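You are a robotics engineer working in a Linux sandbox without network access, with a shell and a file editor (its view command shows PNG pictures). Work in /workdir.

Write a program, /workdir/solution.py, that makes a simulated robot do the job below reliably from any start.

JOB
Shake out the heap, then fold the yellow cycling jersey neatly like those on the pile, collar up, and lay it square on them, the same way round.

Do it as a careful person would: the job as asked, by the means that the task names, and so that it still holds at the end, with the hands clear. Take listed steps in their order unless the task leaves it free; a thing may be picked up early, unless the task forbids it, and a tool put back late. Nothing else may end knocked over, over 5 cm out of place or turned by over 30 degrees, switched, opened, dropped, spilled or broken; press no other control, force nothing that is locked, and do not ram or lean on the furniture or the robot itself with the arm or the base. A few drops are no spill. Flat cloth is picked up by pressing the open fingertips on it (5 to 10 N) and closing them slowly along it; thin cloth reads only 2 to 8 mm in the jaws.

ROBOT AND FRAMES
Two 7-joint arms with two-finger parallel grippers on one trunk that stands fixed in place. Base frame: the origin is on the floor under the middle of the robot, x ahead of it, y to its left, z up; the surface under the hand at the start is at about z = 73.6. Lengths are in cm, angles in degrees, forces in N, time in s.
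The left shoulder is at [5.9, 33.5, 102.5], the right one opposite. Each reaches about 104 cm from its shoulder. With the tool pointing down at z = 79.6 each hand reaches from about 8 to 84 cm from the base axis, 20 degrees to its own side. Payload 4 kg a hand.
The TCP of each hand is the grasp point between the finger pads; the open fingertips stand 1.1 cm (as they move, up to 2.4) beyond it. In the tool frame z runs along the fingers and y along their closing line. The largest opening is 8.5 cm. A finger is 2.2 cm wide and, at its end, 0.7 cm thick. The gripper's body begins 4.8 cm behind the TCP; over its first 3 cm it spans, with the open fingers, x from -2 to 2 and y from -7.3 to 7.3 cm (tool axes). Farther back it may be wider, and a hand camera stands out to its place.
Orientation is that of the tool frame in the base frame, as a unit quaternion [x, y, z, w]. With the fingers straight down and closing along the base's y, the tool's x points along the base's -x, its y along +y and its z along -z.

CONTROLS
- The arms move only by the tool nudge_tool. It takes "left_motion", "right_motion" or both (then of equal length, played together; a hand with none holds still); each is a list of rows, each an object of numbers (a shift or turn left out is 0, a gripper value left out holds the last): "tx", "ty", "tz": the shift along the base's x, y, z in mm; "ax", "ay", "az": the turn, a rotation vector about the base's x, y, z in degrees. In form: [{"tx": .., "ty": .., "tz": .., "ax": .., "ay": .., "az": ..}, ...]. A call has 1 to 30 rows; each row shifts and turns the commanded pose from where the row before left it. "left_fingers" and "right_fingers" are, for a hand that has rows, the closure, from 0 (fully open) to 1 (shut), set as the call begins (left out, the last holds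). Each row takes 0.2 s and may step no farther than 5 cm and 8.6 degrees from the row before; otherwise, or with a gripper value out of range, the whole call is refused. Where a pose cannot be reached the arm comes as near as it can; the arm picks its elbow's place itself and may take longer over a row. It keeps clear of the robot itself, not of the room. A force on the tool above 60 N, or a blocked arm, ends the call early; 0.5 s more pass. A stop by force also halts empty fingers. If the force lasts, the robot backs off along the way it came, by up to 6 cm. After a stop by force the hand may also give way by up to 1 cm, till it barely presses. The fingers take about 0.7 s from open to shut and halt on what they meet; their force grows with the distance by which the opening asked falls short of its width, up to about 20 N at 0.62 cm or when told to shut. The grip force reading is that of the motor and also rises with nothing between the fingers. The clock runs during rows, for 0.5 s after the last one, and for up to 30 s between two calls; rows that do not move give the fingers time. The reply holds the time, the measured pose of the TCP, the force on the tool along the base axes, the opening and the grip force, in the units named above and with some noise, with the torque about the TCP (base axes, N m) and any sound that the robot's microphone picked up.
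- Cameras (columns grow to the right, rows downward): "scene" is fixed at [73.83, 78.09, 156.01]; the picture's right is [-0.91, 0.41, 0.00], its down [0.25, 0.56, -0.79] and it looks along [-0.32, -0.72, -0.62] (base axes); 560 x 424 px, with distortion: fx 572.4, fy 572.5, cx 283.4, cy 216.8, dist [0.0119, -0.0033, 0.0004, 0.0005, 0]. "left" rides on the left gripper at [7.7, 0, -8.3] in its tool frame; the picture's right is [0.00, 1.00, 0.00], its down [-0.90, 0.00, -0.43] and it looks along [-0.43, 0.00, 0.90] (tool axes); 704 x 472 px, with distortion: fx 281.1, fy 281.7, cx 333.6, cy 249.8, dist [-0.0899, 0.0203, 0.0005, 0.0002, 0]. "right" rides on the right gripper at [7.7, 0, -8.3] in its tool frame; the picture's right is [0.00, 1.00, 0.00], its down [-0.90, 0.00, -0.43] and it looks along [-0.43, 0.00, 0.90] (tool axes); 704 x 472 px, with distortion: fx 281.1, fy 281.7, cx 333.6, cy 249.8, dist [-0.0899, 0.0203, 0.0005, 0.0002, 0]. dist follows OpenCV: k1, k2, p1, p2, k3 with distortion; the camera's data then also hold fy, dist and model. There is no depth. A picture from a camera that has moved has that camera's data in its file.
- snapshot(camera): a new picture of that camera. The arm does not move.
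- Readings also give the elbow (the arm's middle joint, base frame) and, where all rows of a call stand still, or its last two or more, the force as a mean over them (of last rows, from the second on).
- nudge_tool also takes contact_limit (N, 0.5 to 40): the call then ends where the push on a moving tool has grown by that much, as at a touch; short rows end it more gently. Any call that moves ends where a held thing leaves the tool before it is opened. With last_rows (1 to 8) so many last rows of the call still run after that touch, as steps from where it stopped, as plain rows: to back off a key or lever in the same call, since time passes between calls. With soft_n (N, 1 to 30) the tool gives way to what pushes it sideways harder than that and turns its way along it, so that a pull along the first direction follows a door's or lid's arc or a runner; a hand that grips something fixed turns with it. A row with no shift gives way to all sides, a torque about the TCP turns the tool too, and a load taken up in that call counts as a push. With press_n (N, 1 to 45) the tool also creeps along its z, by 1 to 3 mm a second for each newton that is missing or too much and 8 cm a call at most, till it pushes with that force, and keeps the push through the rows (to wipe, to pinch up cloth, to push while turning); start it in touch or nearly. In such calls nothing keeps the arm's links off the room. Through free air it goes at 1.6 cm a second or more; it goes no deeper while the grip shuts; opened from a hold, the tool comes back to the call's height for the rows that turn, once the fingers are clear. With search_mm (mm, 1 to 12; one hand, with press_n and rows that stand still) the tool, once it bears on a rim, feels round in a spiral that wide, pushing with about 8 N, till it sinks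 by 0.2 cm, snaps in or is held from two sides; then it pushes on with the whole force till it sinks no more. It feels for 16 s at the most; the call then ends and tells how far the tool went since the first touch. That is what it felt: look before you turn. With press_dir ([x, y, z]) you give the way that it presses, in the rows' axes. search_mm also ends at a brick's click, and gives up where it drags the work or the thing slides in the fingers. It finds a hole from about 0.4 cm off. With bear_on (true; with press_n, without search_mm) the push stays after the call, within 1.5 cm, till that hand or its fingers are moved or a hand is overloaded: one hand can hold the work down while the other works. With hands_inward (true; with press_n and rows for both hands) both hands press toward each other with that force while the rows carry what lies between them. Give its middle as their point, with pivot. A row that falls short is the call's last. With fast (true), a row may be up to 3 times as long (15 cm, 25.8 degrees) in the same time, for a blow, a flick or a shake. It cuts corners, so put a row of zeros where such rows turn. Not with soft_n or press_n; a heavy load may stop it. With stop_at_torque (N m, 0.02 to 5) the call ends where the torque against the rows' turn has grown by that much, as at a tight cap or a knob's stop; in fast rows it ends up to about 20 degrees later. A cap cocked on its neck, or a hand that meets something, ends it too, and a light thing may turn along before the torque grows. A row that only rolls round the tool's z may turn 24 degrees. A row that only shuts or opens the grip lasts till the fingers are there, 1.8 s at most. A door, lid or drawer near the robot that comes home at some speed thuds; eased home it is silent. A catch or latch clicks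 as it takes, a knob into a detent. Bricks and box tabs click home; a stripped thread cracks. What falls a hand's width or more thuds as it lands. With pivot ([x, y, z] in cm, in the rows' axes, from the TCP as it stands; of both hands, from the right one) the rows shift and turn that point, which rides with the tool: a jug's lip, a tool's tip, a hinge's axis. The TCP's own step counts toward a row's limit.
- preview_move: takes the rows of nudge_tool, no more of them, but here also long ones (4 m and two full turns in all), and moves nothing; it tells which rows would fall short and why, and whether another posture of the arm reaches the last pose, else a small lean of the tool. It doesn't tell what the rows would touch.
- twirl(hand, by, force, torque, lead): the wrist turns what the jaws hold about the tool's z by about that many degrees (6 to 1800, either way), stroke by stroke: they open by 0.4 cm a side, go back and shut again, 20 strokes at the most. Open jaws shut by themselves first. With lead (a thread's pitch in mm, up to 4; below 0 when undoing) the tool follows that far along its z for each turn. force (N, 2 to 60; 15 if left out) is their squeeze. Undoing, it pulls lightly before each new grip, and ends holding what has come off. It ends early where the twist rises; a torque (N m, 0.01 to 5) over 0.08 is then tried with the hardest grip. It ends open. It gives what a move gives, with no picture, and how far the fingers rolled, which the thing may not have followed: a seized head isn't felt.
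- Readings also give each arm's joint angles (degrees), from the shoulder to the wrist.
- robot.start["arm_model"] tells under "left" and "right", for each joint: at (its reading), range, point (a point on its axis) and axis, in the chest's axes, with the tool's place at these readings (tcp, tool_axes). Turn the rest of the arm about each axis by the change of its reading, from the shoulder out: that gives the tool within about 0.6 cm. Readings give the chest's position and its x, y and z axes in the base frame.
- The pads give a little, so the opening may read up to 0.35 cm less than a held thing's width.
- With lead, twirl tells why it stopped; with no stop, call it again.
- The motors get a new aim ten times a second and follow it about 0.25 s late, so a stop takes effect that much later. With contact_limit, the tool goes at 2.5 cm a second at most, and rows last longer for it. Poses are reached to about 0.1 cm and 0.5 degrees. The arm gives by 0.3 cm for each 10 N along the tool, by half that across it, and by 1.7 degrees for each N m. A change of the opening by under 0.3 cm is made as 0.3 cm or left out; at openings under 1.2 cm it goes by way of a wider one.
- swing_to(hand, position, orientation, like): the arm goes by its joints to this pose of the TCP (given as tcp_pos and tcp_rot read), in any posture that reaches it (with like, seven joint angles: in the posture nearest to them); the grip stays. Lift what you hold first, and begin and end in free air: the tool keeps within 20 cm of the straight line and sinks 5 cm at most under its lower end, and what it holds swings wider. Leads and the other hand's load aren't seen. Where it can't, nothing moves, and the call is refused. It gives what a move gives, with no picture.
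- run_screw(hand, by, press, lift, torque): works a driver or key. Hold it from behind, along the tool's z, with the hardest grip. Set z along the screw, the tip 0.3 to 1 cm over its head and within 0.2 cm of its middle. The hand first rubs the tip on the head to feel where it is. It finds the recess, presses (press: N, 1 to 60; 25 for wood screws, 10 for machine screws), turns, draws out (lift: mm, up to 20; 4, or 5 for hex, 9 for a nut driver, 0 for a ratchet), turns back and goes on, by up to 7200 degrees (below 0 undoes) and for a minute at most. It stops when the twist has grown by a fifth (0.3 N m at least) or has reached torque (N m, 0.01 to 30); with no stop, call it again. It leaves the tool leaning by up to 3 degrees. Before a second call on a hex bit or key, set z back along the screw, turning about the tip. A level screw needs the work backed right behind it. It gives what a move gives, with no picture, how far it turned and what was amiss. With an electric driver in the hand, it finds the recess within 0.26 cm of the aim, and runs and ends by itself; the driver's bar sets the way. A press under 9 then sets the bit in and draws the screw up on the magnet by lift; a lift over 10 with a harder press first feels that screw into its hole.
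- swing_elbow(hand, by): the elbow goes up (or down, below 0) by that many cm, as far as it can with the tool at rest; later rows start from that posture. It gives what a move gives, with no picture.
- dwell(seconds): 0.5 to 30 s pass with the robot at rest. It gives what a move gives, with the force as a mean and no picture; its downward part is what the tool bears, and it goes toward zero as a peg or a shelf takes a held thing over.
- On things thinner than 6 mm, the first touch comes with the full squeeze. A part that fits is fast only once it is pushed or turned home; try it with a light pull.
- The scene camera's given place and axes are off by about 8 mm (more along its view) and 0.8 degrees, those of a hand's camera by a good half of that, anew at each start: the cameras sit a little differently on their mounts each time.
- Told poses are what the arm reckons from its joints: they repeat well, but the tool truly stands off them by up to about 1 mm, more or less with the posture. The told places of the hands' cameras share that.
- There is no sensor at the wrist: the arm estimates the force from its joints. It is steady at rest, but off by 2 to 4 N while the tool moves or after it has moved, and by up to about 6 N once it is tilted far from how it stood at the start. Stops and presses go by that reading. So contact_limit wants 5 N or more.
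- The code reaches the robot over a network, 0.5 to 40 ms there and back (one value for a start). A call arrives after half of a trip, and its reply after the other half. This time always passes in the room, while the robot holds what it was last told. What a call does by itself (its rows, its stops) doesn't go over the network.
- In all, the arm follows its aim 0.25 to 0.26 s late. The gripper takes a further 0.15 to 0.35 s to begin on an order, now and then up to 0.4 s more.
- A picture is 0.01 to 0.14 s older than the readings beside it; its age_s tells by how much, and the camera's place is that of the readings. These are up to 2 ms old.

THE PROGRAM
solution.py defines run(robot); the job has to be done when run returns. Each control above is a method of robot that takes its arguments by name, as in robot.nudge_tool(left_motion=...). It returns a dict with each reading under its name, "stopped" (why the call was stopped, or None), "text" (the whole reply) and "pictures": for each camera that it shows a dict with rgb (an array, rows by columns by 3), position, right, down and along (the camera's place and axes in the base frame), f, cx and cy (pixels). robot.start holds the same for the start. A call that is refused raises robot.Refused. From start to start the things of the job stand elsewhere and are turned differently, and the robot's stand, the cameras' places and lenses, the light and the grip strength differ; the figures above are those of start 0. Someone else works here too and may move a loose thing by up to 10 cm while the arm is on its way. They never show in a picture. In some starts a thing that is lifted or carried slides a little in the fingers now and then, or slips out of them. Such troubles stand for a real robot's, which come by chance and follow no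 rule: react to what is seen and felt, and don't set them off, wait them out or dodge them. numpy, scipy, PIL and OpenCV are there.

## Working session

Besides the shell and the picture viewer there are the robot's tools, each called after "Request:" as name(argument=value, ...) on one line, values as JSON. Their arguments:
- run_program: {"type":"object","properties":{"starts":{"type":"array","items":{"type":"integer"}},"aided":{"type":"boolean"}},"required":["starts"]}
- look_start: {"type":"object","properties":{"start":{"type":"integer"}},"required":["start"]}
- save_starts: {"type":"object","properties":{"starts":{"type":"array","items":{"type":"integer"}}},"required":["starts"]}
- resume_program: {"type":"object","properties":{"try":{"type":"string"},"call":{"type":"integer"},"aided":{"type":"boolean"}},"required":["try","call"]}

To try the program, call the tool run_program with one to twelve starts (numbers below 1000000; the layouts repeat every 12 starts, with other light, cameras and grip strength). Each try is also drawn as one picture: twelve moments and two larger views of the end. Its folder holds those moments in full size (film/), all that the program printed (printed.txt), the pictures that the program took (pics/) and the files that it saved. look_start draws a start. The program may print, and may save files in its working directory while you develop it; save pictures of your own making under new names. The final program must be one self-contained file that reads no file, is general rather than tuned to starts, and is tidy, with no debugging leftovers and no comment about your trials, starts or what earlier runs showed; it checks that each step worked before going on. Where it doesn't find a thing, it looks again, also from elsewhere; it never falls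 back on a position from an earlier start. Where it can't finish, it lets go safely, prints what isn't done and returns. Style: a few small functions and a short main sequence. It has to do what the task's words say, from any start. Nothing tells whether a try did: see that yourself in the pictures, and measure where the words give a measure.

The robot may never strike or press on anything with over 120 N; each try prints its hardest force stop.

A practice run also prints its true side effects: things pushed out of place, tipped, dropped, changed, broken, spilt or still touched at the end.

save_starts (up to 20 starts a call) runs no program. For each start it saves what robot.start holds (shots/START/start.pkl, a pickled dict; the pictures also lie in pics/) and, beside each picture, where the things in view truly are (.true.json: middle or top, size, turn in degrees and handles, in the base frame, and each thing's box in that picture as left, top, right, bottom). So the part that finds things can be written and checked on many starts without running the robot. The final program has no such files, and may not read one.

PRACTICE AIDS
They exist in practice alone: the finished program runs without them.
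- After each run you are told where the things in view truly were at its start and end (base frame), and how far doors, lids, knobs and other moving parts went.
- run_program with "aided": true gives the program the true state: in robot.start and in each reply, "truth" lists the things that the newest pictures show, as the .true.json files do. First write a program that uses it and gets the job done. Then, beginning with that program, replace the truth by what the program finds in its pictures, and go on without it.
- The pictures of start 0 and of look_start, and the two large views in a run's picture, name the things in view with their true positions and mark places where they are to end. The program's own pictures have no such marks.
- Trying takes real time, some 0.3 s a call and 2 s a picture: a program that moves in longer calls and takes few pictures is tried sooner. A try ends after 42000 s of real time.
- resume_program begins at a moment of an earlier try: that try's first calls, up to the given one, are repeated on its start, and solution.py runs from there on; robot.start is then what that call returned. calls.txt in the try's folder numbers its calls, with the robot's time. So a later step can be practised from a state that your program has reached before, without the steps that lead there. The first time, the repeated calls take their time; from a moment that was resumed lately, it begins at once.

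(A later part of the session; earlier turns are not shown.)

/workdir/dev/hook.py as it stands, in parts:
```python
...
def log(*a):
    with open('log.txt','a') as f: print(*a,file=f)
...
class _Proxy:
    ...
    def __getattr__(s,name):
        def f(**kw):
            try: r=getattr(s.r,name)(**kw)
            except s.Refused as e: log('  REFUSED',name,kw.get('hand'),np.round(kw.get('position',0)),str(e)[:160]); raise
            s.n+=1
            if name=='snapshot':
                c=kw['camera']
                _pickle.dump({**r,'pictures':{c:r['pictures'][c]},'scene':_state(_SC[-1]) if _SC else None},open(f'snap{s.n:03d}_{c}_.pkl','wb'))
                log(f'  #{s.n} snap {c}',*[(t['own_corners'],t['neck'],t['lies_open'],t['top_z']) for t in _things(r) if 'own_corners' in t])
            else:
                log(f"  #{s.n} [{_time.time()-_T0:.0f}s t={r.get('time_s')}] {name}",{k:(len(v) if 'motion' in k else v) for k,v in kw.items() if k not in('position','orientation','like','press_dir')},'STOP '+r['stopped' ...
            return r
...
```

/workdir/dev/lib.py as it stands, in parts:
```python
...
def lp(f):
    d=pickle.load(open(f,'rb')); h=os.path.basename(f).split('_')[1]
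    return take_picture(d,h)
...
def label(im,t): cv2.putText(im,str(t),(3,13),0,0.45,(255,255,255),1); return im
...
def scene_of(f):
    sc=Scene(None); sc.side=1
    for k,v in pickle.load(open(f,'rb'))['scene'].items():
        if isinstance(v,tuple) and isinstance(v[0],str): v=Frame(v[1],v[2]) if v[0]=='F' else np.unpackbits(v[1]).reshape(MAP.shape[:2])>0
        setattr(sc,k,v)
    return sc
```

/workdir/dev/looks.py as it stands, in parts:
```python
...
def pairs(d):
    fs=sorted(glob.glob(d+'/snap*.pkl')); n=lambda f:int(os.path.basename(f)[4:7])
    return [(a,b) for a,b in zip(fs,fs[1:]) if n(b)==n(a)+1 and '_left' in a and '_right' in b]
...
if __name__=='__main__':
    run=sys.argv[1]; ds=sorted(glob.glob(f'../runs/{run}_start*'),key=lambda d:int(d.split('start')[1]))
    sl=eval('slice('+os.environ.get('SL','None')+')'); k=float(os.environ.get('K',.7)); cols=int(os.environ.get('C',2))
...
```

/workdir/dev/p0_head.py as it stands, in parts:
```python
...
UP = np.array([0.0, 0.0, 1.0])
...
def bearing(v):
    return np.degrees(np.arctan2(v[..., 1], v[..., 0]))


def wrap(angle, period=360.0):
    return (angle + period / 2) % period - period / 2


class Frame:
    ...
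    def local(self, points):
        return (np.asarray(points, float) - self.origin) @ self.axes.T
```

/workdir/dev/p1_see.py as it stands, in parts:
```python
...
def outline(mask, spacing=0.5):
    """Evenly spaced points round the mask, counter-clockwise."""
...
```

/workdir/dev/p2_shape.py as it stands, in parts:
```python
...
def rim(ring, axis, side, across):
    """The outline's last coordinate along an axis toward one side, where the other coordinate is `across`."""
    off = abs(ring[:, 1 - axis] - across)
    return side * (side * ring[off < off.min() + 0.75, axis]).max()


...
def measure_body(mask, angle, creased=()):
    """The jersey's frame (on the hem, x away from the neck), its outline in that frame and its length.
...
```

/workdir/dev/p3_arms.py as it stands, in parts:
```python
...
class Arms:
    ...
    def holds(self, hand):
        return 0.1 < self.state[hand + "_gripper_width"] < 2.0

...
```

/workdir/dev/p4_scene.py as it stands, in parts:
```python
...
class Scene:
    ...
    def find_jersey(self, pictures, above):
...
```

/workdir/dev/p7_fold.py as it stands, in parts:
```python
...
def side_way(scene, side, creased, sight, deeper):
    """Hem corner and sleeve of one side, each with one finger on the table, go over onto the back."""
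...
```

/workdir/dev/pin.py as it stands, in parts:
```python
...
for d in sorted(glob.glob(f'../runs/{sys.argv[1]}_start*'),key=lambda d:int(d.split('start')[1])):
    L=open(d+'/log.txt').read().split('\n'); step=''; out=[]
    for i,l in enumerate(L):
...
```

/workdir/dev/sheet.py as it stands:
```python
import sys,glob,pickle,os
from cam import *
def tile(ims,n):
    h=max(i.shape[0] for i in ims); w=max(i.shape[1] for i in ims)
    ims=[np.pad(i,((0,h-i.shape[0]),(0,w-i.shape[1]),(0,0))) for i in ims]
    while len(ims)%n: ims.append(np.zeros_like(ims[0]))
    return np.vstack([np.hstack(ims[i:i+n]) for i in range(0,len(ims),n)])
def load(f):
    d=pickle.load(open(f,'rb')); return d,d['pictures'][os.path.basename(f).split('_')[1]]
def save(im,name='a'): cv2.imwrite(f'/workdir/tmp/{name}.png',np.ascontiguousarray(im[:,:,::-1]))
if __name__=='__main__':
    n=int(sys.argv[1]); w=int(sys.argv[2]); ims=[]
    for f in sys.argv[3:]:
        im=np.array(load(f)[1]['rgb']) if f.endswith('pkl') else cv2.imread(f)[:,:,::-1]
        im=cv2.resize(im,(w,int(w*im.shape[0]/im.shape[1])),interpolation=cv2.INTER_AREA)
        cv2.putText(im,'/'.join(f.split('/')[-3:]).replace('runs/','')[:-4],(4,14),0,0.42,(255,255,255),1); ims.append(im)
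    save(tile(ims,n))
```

View /workdir/tmp/a.png

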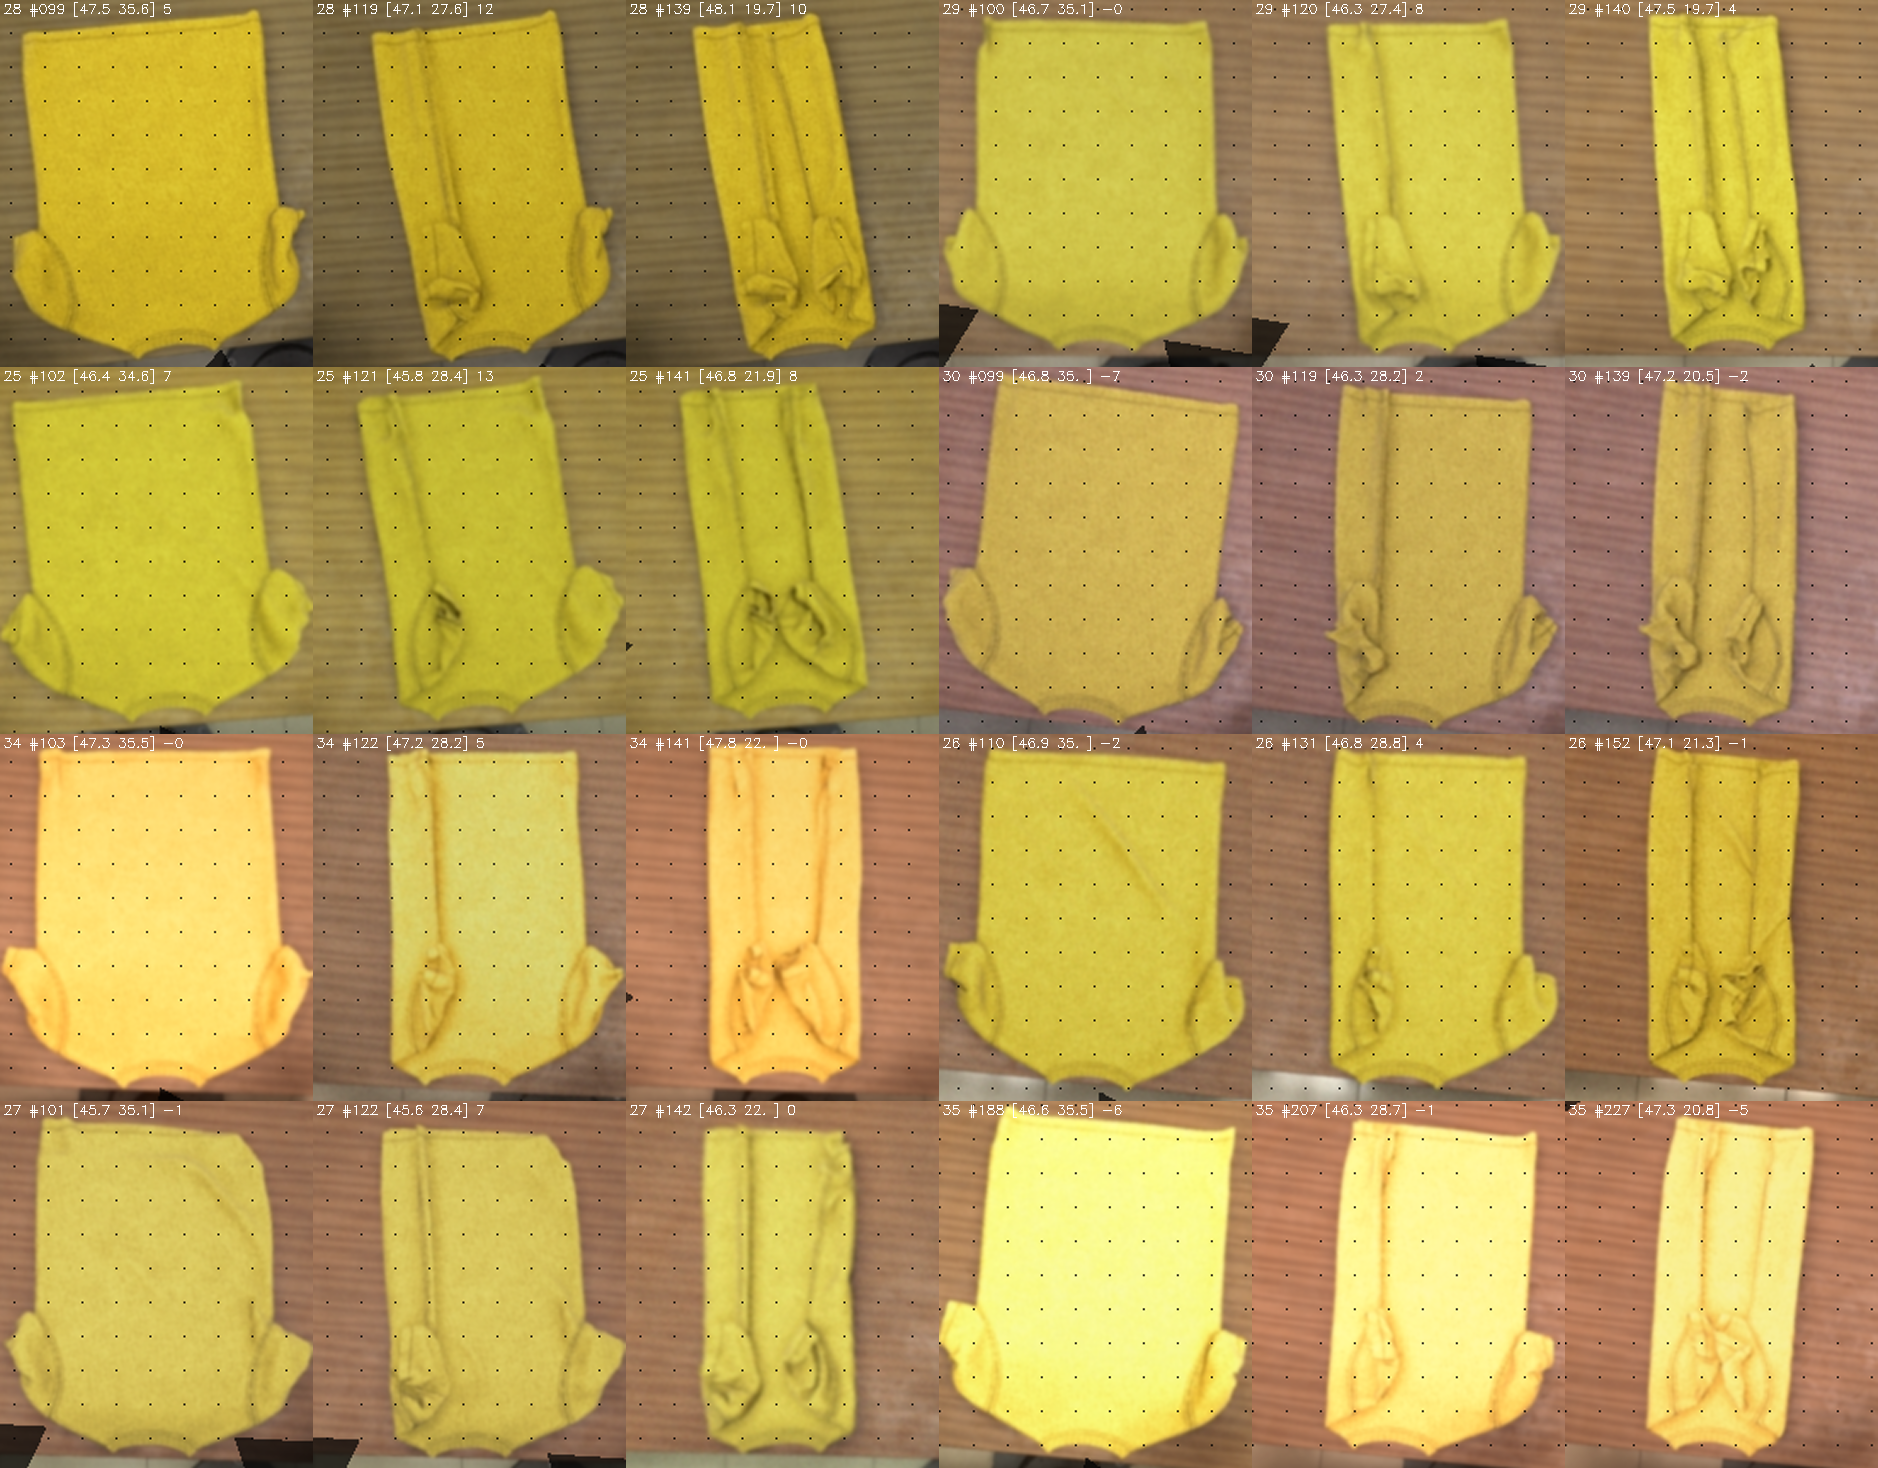

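```bash
cd /workdir/dev; cat > t7.py <<'E'
from lib import *
import lib,re
from looks import pairs
lib.VAR=dict(side=(4,2.3,50,2.4))
run=sys.argv[1]
for d in sorted(glob.glob(f'../runs/{run}_start*'))[int(sys.argv[2])::2]:
    ps=[p for p in pairs(d) if lp(p[0]).position[2]>110]; n=lambda p:int(os.path.basename(p[1])[4:7])
    ks=[int(k) for k in re.findall(r'^> side_way \(after #(\d+)',open(d+'/log.txt').read(),re.M)]
    for k,side,cr in zip(ks,(1,-1),([],[1])):
        i=[n(p) for p in ps].index(k); sc=scene_of(ps[i][1]); a,b=[sc.find_jersey([lp(f) for f in p],.7) for p in ps[i:i+2]]
        ta,tb=[[t for t in pickle.load(open(p[1],'rb'))['truth'] if 'neck' in t][0] for p in ps[i:i+2]]
        body,ring,L=measure_body(a.mask,sc.edge.angle,cr); way=side_way(sc,side,cr,a,0); r2=body.local(outline(b.mask))
        e=[side*rim(r2,1,side,x)-sc.size[1]/2 for x in (-2.5,-12,-24,-34,6-L)]
        mv=[side*(body.local(q(tb)[:2])-body.local(q(ta)[:2]))[1] for q in (lambda t:t['own_corners'][side>0],lambda t:t['neck'])]
        print(d[-2:],side,'err',np.round(e,1),'shift hem,neck',np.round(mv,1),*[f"| {h[0]} {body.local(x.at[:2]).round(1)} z0={(way.stations[0][h][1].apply(UP)[:2]*57).round().astype(int)} z1={(way.stations[-1][h][1].apply(UP)[:2]*57).round().astype(int)} yaw={wrap(bearing(way.stations[0][h][1].apply([1,0,0]))-body.angle):.0f}" for h,x in way.holds.items()])
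E
(python3 t7.py 014 0 > ../tmp/o0 & python3 t7.py 014 1 > ../tmp/o1; wait); sort -k2,2r -k1,1 ../tmp/o0 ../tmp/o1
```

```text
24 1 err [ 1.9  1.2  0.1 -1.2 -2.5] shift hem,neck [ 2.1 -0.1] | l [-1.8 16.4] z0=[0 0] z1=[11 42] yaw=0 | r [-39.1  20.4] z0=[37 23] z1=[ 0 42] yaw=30
25 1 err [1.8 1.7 1.1 1.  1.1] shift hem,neck [2. 1.] | l [-1.6 16.7] z0=[10  1] z1=[11 33] yaw=0 | r [-35.6  21.2] z0=[5 1] z1=[-5 42] yaw=0
26 1 err [1.7 2.2 1.6 1.  1. ] shift hem,neck [1.9 0.4] | l [-2.4 16.9] z0=[33 -1] z1=[38 11] yaw=0 | r [-36.4  19.9] z0=[24 -1] z1=[ 0 42] yaw=0
27 1 err [ 1.9  1.6  0.6  0.3 -0.2] shift hem,neck [ 0.4 -0.6] | l [-1.4 15.8] z0=[15  0] z1=[16 42] yaw=0 | r [-36.6  18.8] z0=[36 30] z1=[ 0 42] yaw=40
28 1 err [ 1.3  1.3  0.4 -0.7 -1.5] shift hem,neck [2.4 0.2] | l [-1.9 17.1] z0=[0 0] z1=[ 5 42] yaw=0 | r [-38.3  20.9] z0=[35 26] z1=[-5 42] yaw=30
29 1 err [ 1.3  0.7 -0.3 -1.5 -2.4] shift hem,neck [ 1.5 -0.6] | l [-2.  15.9] z0=[10  0] z1=[11 38] yaw=0 | r [-37.4  21.1] z0=[33 28] z1=[ 0 42] yaw=40
30 1 err [ 2.3  2.   1.1 -0.4 -1.6] shift hem,neck [ 3.2 -0.6] | l [-2.  17.2] z0=[19 -2] z1=[27 32] yaw=0 | r [-38.2  19.3] z0=[37 16] z1=[ 5 42] yaw=30
31 1 err [1.4 1.7 1.3 1.2 1.1] shift hem,neck [1.3 1.3] | l [-1.7 16.3] z0=[0 0] z1=[16 33] yaw=0 | r [-36.9  20.6] z0=[0 0] z1=[-5 42] yaw=0
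34 1 err [1.5 1.6 1.3 1.5 1.6] shift hem,neck [1.2 1.2] | l [-1.5 16.1] z0=[10  0] z1=[11 33] yaw=0 | r [-36.2  20.3] z0=[0 0] z1=[ 0 42] yaw=0
35 1 err [1.1 1.9 1.5 1.4 1.2] shift hem,neck [1.5 1.5] | l [-2.1 16.5] z0=[10 -1] z1=[22 28] yaw=0 | r [-36.9  20.6] z0=[-10   1] z1=[ 0 42] yaw=0
25 -1 err [0.8 1.8 1.8 1.9 1.9] shift hem,neck [1.6 0. ] | l [ -2.4 -16.2] z0=[19  3] z1=[ 11 -42] yaw=0 | r [-35.5 -22.9] z0=[0 0] z1=[  6 -33] yaw=0
26 -1 err [2.2 1.6 0.8 1.2 1.4] shift hem,neck [1.7 0.8] | r [ -2.5 -17.9] z0=[28  0] z1=[ 38 -11] yaw=0 | l [-37.8 -22. ] z0=[33  0] z1=[  0 -42] yaw=0
27 -1 err [2.  2.4 1.3 1.4 1.3] shift hem,neck [1.8 0.3] | l [ -3.7 -14.6] z0=[10  0] z1=[ 10 -46] yaw=0 | r [-35.2 -21.9] z0=[0 0] z1=[18  0] yaw=0
28 -1 err [1.6 2.1 1.9 1.6 1.3] shift hem,neck [1.3 1.1] | l [ -3.3 -19. ] z0=[5 1] z1=[ 11 -42] yaw=-0 | r [-41.5 -19.3] z0=[0 0] z1=[ 12 -23] yaw=0
29 -1 err [1.7 1.8 2.  1.7 1.5] shift hem,neck [1.7 0.1] | l [ -3.6 -18.5] z0=[15  2] z1=[  5 -42] yaw=0 | r [-38.7 -21.3] z0=[0 0] z1=[ 6 -6] yaw=0
30 -1 err [1.6 2.  1.8 1.6 1.3] shift hem,neck [ 1.2 -0. ] | l [ -3.  -18.4] z0=[24  0] z1=[ 11 -42] yaw=-0 | r [-37.2 -21.4] z0=[0 0] z1=[  6 -12] yaw=-0
31 -1 err [1.1 1.4 1.2 1.2 1.1] shift hem,neck [1.3 0.7] | r [ -3.2 -16.8] z0=[10  1] z1=[ 22 -28] yaw=0 | l [-37.4 -19.9] z0=[0 0] z1=[ -5 -42] yaw=0
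34 -1 err [1.8 2.2 1.8 1.6 1.5] shift hem,neck [1.9 0.7] | l [ -2.6 -16.1] z0=[15  0] z1=[  0 -42] yaw=0 | r [-36.8 -20.9] z0=[0 0] z1=[  0 -38] yaw=0
35 -1 err [2.1 1.9 1.5 1.3 1.3] shift hem,neck [1.6 1.2] | r [ -2.6 -17.5] z0=[0 0] z1=[ 17 -23] yaw=-0 | l [-36.6 -20.8] z0=[0 0] z1=[ -5 -42] yaw=-0
```

```bash
cd /workdir/dev; sed -n '/> fold_in_half/,/#157/p' ../runs/014_start28/log.txt | cut -c1-150; tail -8 ../runs/014_start24/log.txt | cut -c1-150;  sed -n '/> fold_in_half/,/put_down/p' ../runs/014_start26/log.txt | cut -c1-150 | tail -14
```

```text
> fold_in_half (after #139)
> plan (after #139)
   cost 120 {'left': [23.4, 22.0], 'right': [26.8, 6.6]}
  #140 [4008s t=333.8] swing_to {'hand': 'left'}  
      left: [23.4, 25.96, 87.61] w=8.53 F=[0.3, 0.3, 0.9] q=[17, 2, -5, 144, 0, 34, -121]
  #141 [4012s t=338.5] swing_to {'hand': 'right'}  
      right: [26.82, 2.73, 87.81] w=8.48 F=[1.6, -2.0, 1.5] q=[48, 21, 0, 122, -34, 29, 81]
  #142 [4013s t=339.2] nudge_tool {'left_motion': 1, 'right_motion': 1}  
      left: [23.35, 21.99, 87.65] w=8.53 F=[0.0, 1.7, -0.1] q=[23, 4, -10, 141, 2, 35, -134] 
      right: [26.73, 6.69, 87.89] w=8.48 F=[-0.4, -1.0, 0.6] q=[53, 24, 1, 116, -31, 30, 74]
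  #143 snap left ([[71.0, 24.3, 75.0], [69.7, 19.9, 74.6], [32.5, 8.0, 75.0], [31.6, 23.3, 75.6]], [24.3, 15.4, 73.5], 0.52, 76.8)
  #144 snap right ([[71.0, 24.3, 75.0], [69.7, 19.9, 74.6], [32.5, 8.0, 75.0], [31.6, 23.3, 75.6]], [24.3, 15.4, 73.5], 0.52, 76.8)
  #145 [4018s t=341.4] nudge_tool {'left_motion': 5, 'right_motion': 5, 'left_fingers': 0.5764705882352941, 'right_fingers': 0.5764705882352941}  
      left: [23.4, 22.01, 83.68] w=3.64 F=[-2.3, 1.5, 0.8] q=[14, 13, -21, 145, 12, 24, -147] 
      right: [26.67, 6.62, 80.76] w=3.59 F=[-0.5, -0.4, 0.8] q=[47, 33, -7, 120, -37, 17, 82]
  #146 [4019s t=342.7] nudge_tool {'left_motion': 4, 'right_motion': 4, 'press_n': 8.0}  
      left: [23.4, 22.02, 83.11] w=3.64 F=[1.3, -0.3, -0.7] q=[16, 14, -20, 145, 14, 22, -148] 
      right: [26.7, 6.69, 79.61] w=3.59 F=[1.3, -1.5, -0.5] q=[46, 35, -9, 120, -38, 15, 84]
  #147 [4020s t=343.5] nudge_tool {'left_motion': 4, 'right_motion': 4, 'press_n': 8.0}  
      left: [23.42, 22.01, 83.13] w=3.64 F=[1.3, -0.3, -0.7] q=[16, 14, -20, 145, 14, 22, -148] 
      right: [26.7, 6.7, 79.28] w=3.59 F=[2.7, -0.8, 1.6] q=[45, 35, -10, 120, -38, 14, 84]
  #148 [4020s t=344.2] nudge_tool {'left_motion': 4, 'right_motion': 4, 'press_n': 8.0}  
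      left: [23.42, 22.01, 83.13] w=3.64 F=[1.4, -0.3, -0.7] q=[16, 14, -20, 145, 14, 22, -148] 
      right: [26.7, 6.67, 79.09] w=3.59 F=[0.9, -1.2, 0.9] q=[45, 36, -10, 120, -38, 14, 84]
  #149 [4022s t=345.5] nudge_tool {'left_motion': 1, 'right_motion': 1, 'press_n': 8.0, 'left_fingers': 1.0, 'right_fingers': 1.0}  
      left: [23.42, 22.01, 83.13] w=0.0 F=[1.3, -0.3, -0.7] q=[16, 14, -20, 145, 14, 22, -148] 
      right: [26.68, 6.68, 78.96] w=0.0 F=[0.4, -2.3, -0.1] q=[45, 36, -10, 120, -38, 14, 84]
  #150 [4023s t=346.9] nudge_tool {'left_motion': 1, 'right_motion': 1, 'left_fingers': 0.47058823529411764, 'right_fingers': 0.47058823529411764}  
      left: [23.42, 22.01, 83.13] w=4.47 F=[1.3, -0.3, -0.7] q=[16, 14, -20, 145, 14, 22, -148] 
      right: [26.67, 6.68, 78.96] w=4.55 F=[0.3, -2.2, -0.2] q=[45, 36, -10, 120, -38, 14, 84]
  #151 [4025s t=348.2] nudge_tool {'left_motion': 3, 'right_motion': 3}  
      left: [23.34, 21.96, 96.14] w=4.47 F=[1.2, -1.0, -0.2] q=[6, -8, -23, 130, -3, 58, -128] 
      right: [26.96, 5.28, 91.77] w=4.55 F=[2.6, -0.4, 0.3] q=[51, 18, 1, 115, -26, 36, 70]
  #152 [4026s t=349.6] nudge_tool {'left_motion': 1, 'right_motion': 1, 'left_fingers': 0.0, 'right_fingers': 0.0}  
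      left: [23.34, 21.96, 96.14] w=8.48 F=[1.1, -1.1, -0.1] q=[6, -8, -23, 130, -3, 58, -128] 
      right: [26.96, 5.29, 91.78] w=8.53 F=[2.6, -0.5, 0.5] q=[51, 18, 1, 115, -26, 36, 70]
  #153 [4027s t=350.5] nudge_tool {'left_motion': 1, 'right_motion': 1}  
      left: [23.4, 26.0, 96.14] w=8.48 F=[0.5, 0.1, -0.3] q=[3, -11, -16, 132, -3, 58, -117] 
      right: [26.92, 1.32, 91.78] w=8.53 F=[1.3, -1.3, -1.3] q=[46, 15, 0, 120, -28, 36, 75]
  #154 [4032s t=357.2] swing_to {'hand': 'left'}  
      left: [32.83, 23.73, 120.9] w=8.48 F=[2.5, 0.5, -1.1] q=[20, -18, 1, 94, 0, 84, 1]
  #155 [4037s t=361.7] swing_to {'hand': 'right'}  
      right: [29.39, -4.37, 120.2] w=8.53 F=[2.3, 0.9, 0.6] q=[50, -16, 0, 101, -1, 61, 1]
  #156 snap left ([[71.0, 24.3, 75.0], [69.7, 19.9, 74.6], [32.5, 8.0, 75.0], [31.6, 23.3, 75.6]], [24.3, 15.4, 73.5], 0.52, 76.8)
  #157 snap right ([[71.0, 24.3, 75.0], [69.7, 19.9, 74.6], [32.5, 8.0, 75.0], [31.6, 23.3, 75.6]], [24.3, 15.4, 73.5], 0.52, 76.8)
  #124 [3381s t=304.3] swing_to {'hand': 'right'}  
      right: [39.98, -32.03, 130.03] w=8.51 F=[0.4, -0.5, -0.3] q=[11, 0, 9, 60, 0, 108, -2]
  #125 [3382s t=305.7] swing_to {'hand': 'left'}  
      left: [40.08, 32.06, 129.98] w=8.51 F=[-2.2, 0.1, 1.6] q=[4, 0, 3, 60, 0, 108, -1]
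  #126 [3383s t=306.6] nudge_tool {'left_motion': 9}  
      left: [39.98, 31.99, 134.28] w=8.51 F=[-0.4, -0.9, 0.1] q=[4, 4, 3, 46, 0, 118, -1]
  #127 [3385s t=309.0] nudge_tool {'left_motion': 9}  
      left: [39.93, 32.02, 94.37] w=8.51 F=[-1.3, 0.4, 1.3] q=[3, 4, 2, 125, 0, 39, -1]
  #159 [3788s t=348.3] nudge_tool {'left_motion': 4, 'right_motion': 4, 'press_n': 8.0}  
      left: [43.86, 8.92, 76.65] w=3.65 F=[-1.0, 0.4, 5.9] q=[33, 42, 2, 106, -2, 33, -119] 
      right: [43.51, -9.21, 76.72] w=3.65 F=[2.6, 0.8, 5.3] q=[33, 41, 1, 107, -2, 32, -121]
  #160 [3835s t=349.6] nudge_tool {'left_motion': 4, 'right_motion': 4, 'press_n': 8.0}  
      left: [43.88, 8.91, 76.6] w=3.67 F=[-0.5, 0.8, 7.6] q=[34, 41, 2, 106, -2, 32, -119] 
      right: [43.52, -9.2, 76.67] w=3.65 F=[1.5, 1.4, 7.5] q=[33, 41, 1, 107, -2, 32, -121]
  #161 [3894s t=351.0] nudge_tool {'left_motion': 1, 'right_motion': 1, 'press_n': 8.0, 'left_fingers': 1.0, 'right_fingers': 1.0}  
      left: [44.05, 8.84, 76.73] w=0.12 F=[1.8, 0.4, 8.2] q=[33, 41, 2, 106, -3, 33, -119] 
      right: [43.61, -9.13, 76.8] w=0.36 F=[0.9, 1.8, 8.9] q=[33, 41, 1, 107, -2, 32, -121]
  #162 [4108s t=354.9] nudge_tool {'left_motion': 16, 'right_motion': 16} STOP stopped in row 16 (left hand): the held thing left the tool; the comman
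      left: [82.84, 8.75, 78.39] w=0.0 F=[0.9, -0.4, 0.8] q=[16, 66, 1, 49, -9, 39, -99] 
      right: [82.69, -10.17, 78.36] w=0.31 F=[1.5, 1.4, 5.7] q=[19, 66, 5, 48, -4, 42, -106]
!  fold_in_half Setback('stopped in row 16 (left hand): the held thing left the tool; the commanded pose is now the measured one')
> put_down (after #162)
```

```bash
cd /workdir/dev; for s in 24 29; do sed -n '/> side_way/,/> crease/p' ../runs/014_start$s/log.txt | head -42 | grep -v "snap left\|swing" | cut -c1-150 | sed -n 4,34p | grep -A2 "fingers': 1.0\|motion': 1[0-9]\|peek\|snap"; done; cat > pk.py <<'E'
"""pk.py RUN start:index[:cams] ... : peeks"""
from lib import *
ims=[]
for a in sys.argv[2:]:
    s,i,*c=a.split(':')
    for cam in ('scene','left','right'):
        if c and cam[0] not in c[0]: continue
        f=sorted(glob.glob(f'../runs/{sys.argv[1]}_start{s}/peek*{cam}*'))[int(i)]; im=cv2.imread(f)[:,:,::-1]
        ims.append(label(np.ascontiguousarray(im[24:448,54:614] if cam!='scene' else im),s+' '+os.path.basename(f)))
save(tile(ims,int(os.environ.get('C',3))))
E
python3 pk.py 014 24:0 29:0 34:0
```

```text
  #105 snap right ([[75.0, 36.1, 73.9], [75.0, 2.1, 73.7], [41.6, 0.3, 73.7], [40.3, 36.4, 73.7]], [27.9, 17.9, 73.8], 0.94, 77.1)
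  #106 [2948s t=276.4] nudge_tool {'left_motion': 5, 'right_motion': 5, 'left_fingers': 0.5294117647058824, 'right_fingers': 0.5294117647058824}  
      left: [72.7, 35.9, 76.4] w=4.0 F=[-0.8, 0.2, 0.6] q=[-2, 65, 1, 49, -1, 66, 1] 
--
  #108 [3057s t=279.2] nudge_tool {'left_motion': 1, 'right_motion': 1, 'press_n': 8.0, 'left_fingers': 1.0, 'right_fingers': 1.0}  
      left: [72.85, 35.68, 76.19] w=0.29 F=[-0.7, -2.8, 7.5] q=[-2, 65, 1, 49, -2, 65, 1] 
      right: [34.68, 38.11, 76.1] w=0.29 F=[3.0, -2.8, 7.4] q=[82, 66, 0, 73, 87, 37, -123]
  #109 [3249s t=283.4] nudge_tool {'left_motion': 18, 'right_motion': 18}  
      left: [72.36, 26.8, 76.9] w=0.29 F=[-0.4, 0.4, 1.8] q=[35, 77, 28, 47, 22, 71, -37] 
      right: [35.54, 21.15, 76.82] w=0.29 F=[3.1, -0.9, 1.0] q=[31, 56, -22, 108, 53, -23, -61]
  #112 peek ([[74.8, 27.8, 76.9], [74.7, 3.9, 73.7], [41.7, 0.3, 73.7], [33.9, 28.4, 75.0]], [27.3, 18.4, 73.8], 0.72, 76.9)
  #113 [3313s t=284.7] nudge_tool {'left_motion': 1, 'right_motion': 1, 'left_fingers': 0.7058823529411764, 'right_fingers': 0.7058823529411764}  
      left: [72.37, 26.86, 76.84] w=2.5 F=[0.1, -0.1, 2.2] q=[35, 77, 28, 47, 22, 71, -37] 
  #105 snap right ([[78.3, 41.8, 75.8], [77.7, 9.3, 75.0], [44.2, 6.7, 74.8], [44.1, 44.1, 74.8]], [31.2, 25.1, 74.9], 0.93, 77.9)
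  #106 [2375s t=261.6] nudge_tool {'left_motion': 5, 'right_motion': 5, 'left_fingers': 0.5294117647058824, 'right_fingers': 0.5294117647058824}  
      left: [76.18, 41.33, 77.64] w=4.04 F=[0.0, 1.0, 0.8] q=[-19, 66, -31, 54, 33, 57, -10] 
--
  #108 [2476s t=264.3] nudge_tool {'left_motion': 1, 'right_motion': 1, 'press_n': 8.0, 'left_fingers': 1.0, 'right_fingers': 1.0}  
      left: [76.35, 41.13, 77.51] w=0.32 F=[1.0, -1.4, 7.3] q=[-19, 66, -32, 54, 33, 56, -10] 
      right: [40.14, 45.62, 77.33] w=0.24 F=[0.9, -3.1, 6.4] q=[74, 72, -5, 55, 78, 30, -96]
  #109 [2646s t=268.1] nudge_tool {'left_motion': 15, 'right_motion': 15}  
      left: [75.5, 33.05, 77.96] w=0.32 F=[-2.0, 1.0, -1.4] q=[16, 72, -6, 48, 52, 73, -41] 
      right: [40.64, 27.07, 77.96] w=0.24 F=[1.9, 0.0, 0.3] q=[23, 66, -42, 92, 58, -2, -51]
  #112 peek ([[77.6, 34.4, 76.9], [78.2, 10.8, 75.7], [44.5, 6.7, 74.8], [37.9, 31.2, 76.4]], [30.9, 25.1, 74.9], 0.71, 78.1)
  #113 [2723s t=269.8] nudge_tool {'left_motion': 1, 'right_motion': 1, 'left_fingers': 0.7058823529411764, 'right_fingers': 0.7058823529411764}  
      left: [75.5, 33.07, 78.01] w=2.48 F=[-2.3, 1.0, 0.4] q=[16, 72, -6, 48, 52, 73, -41] 
```

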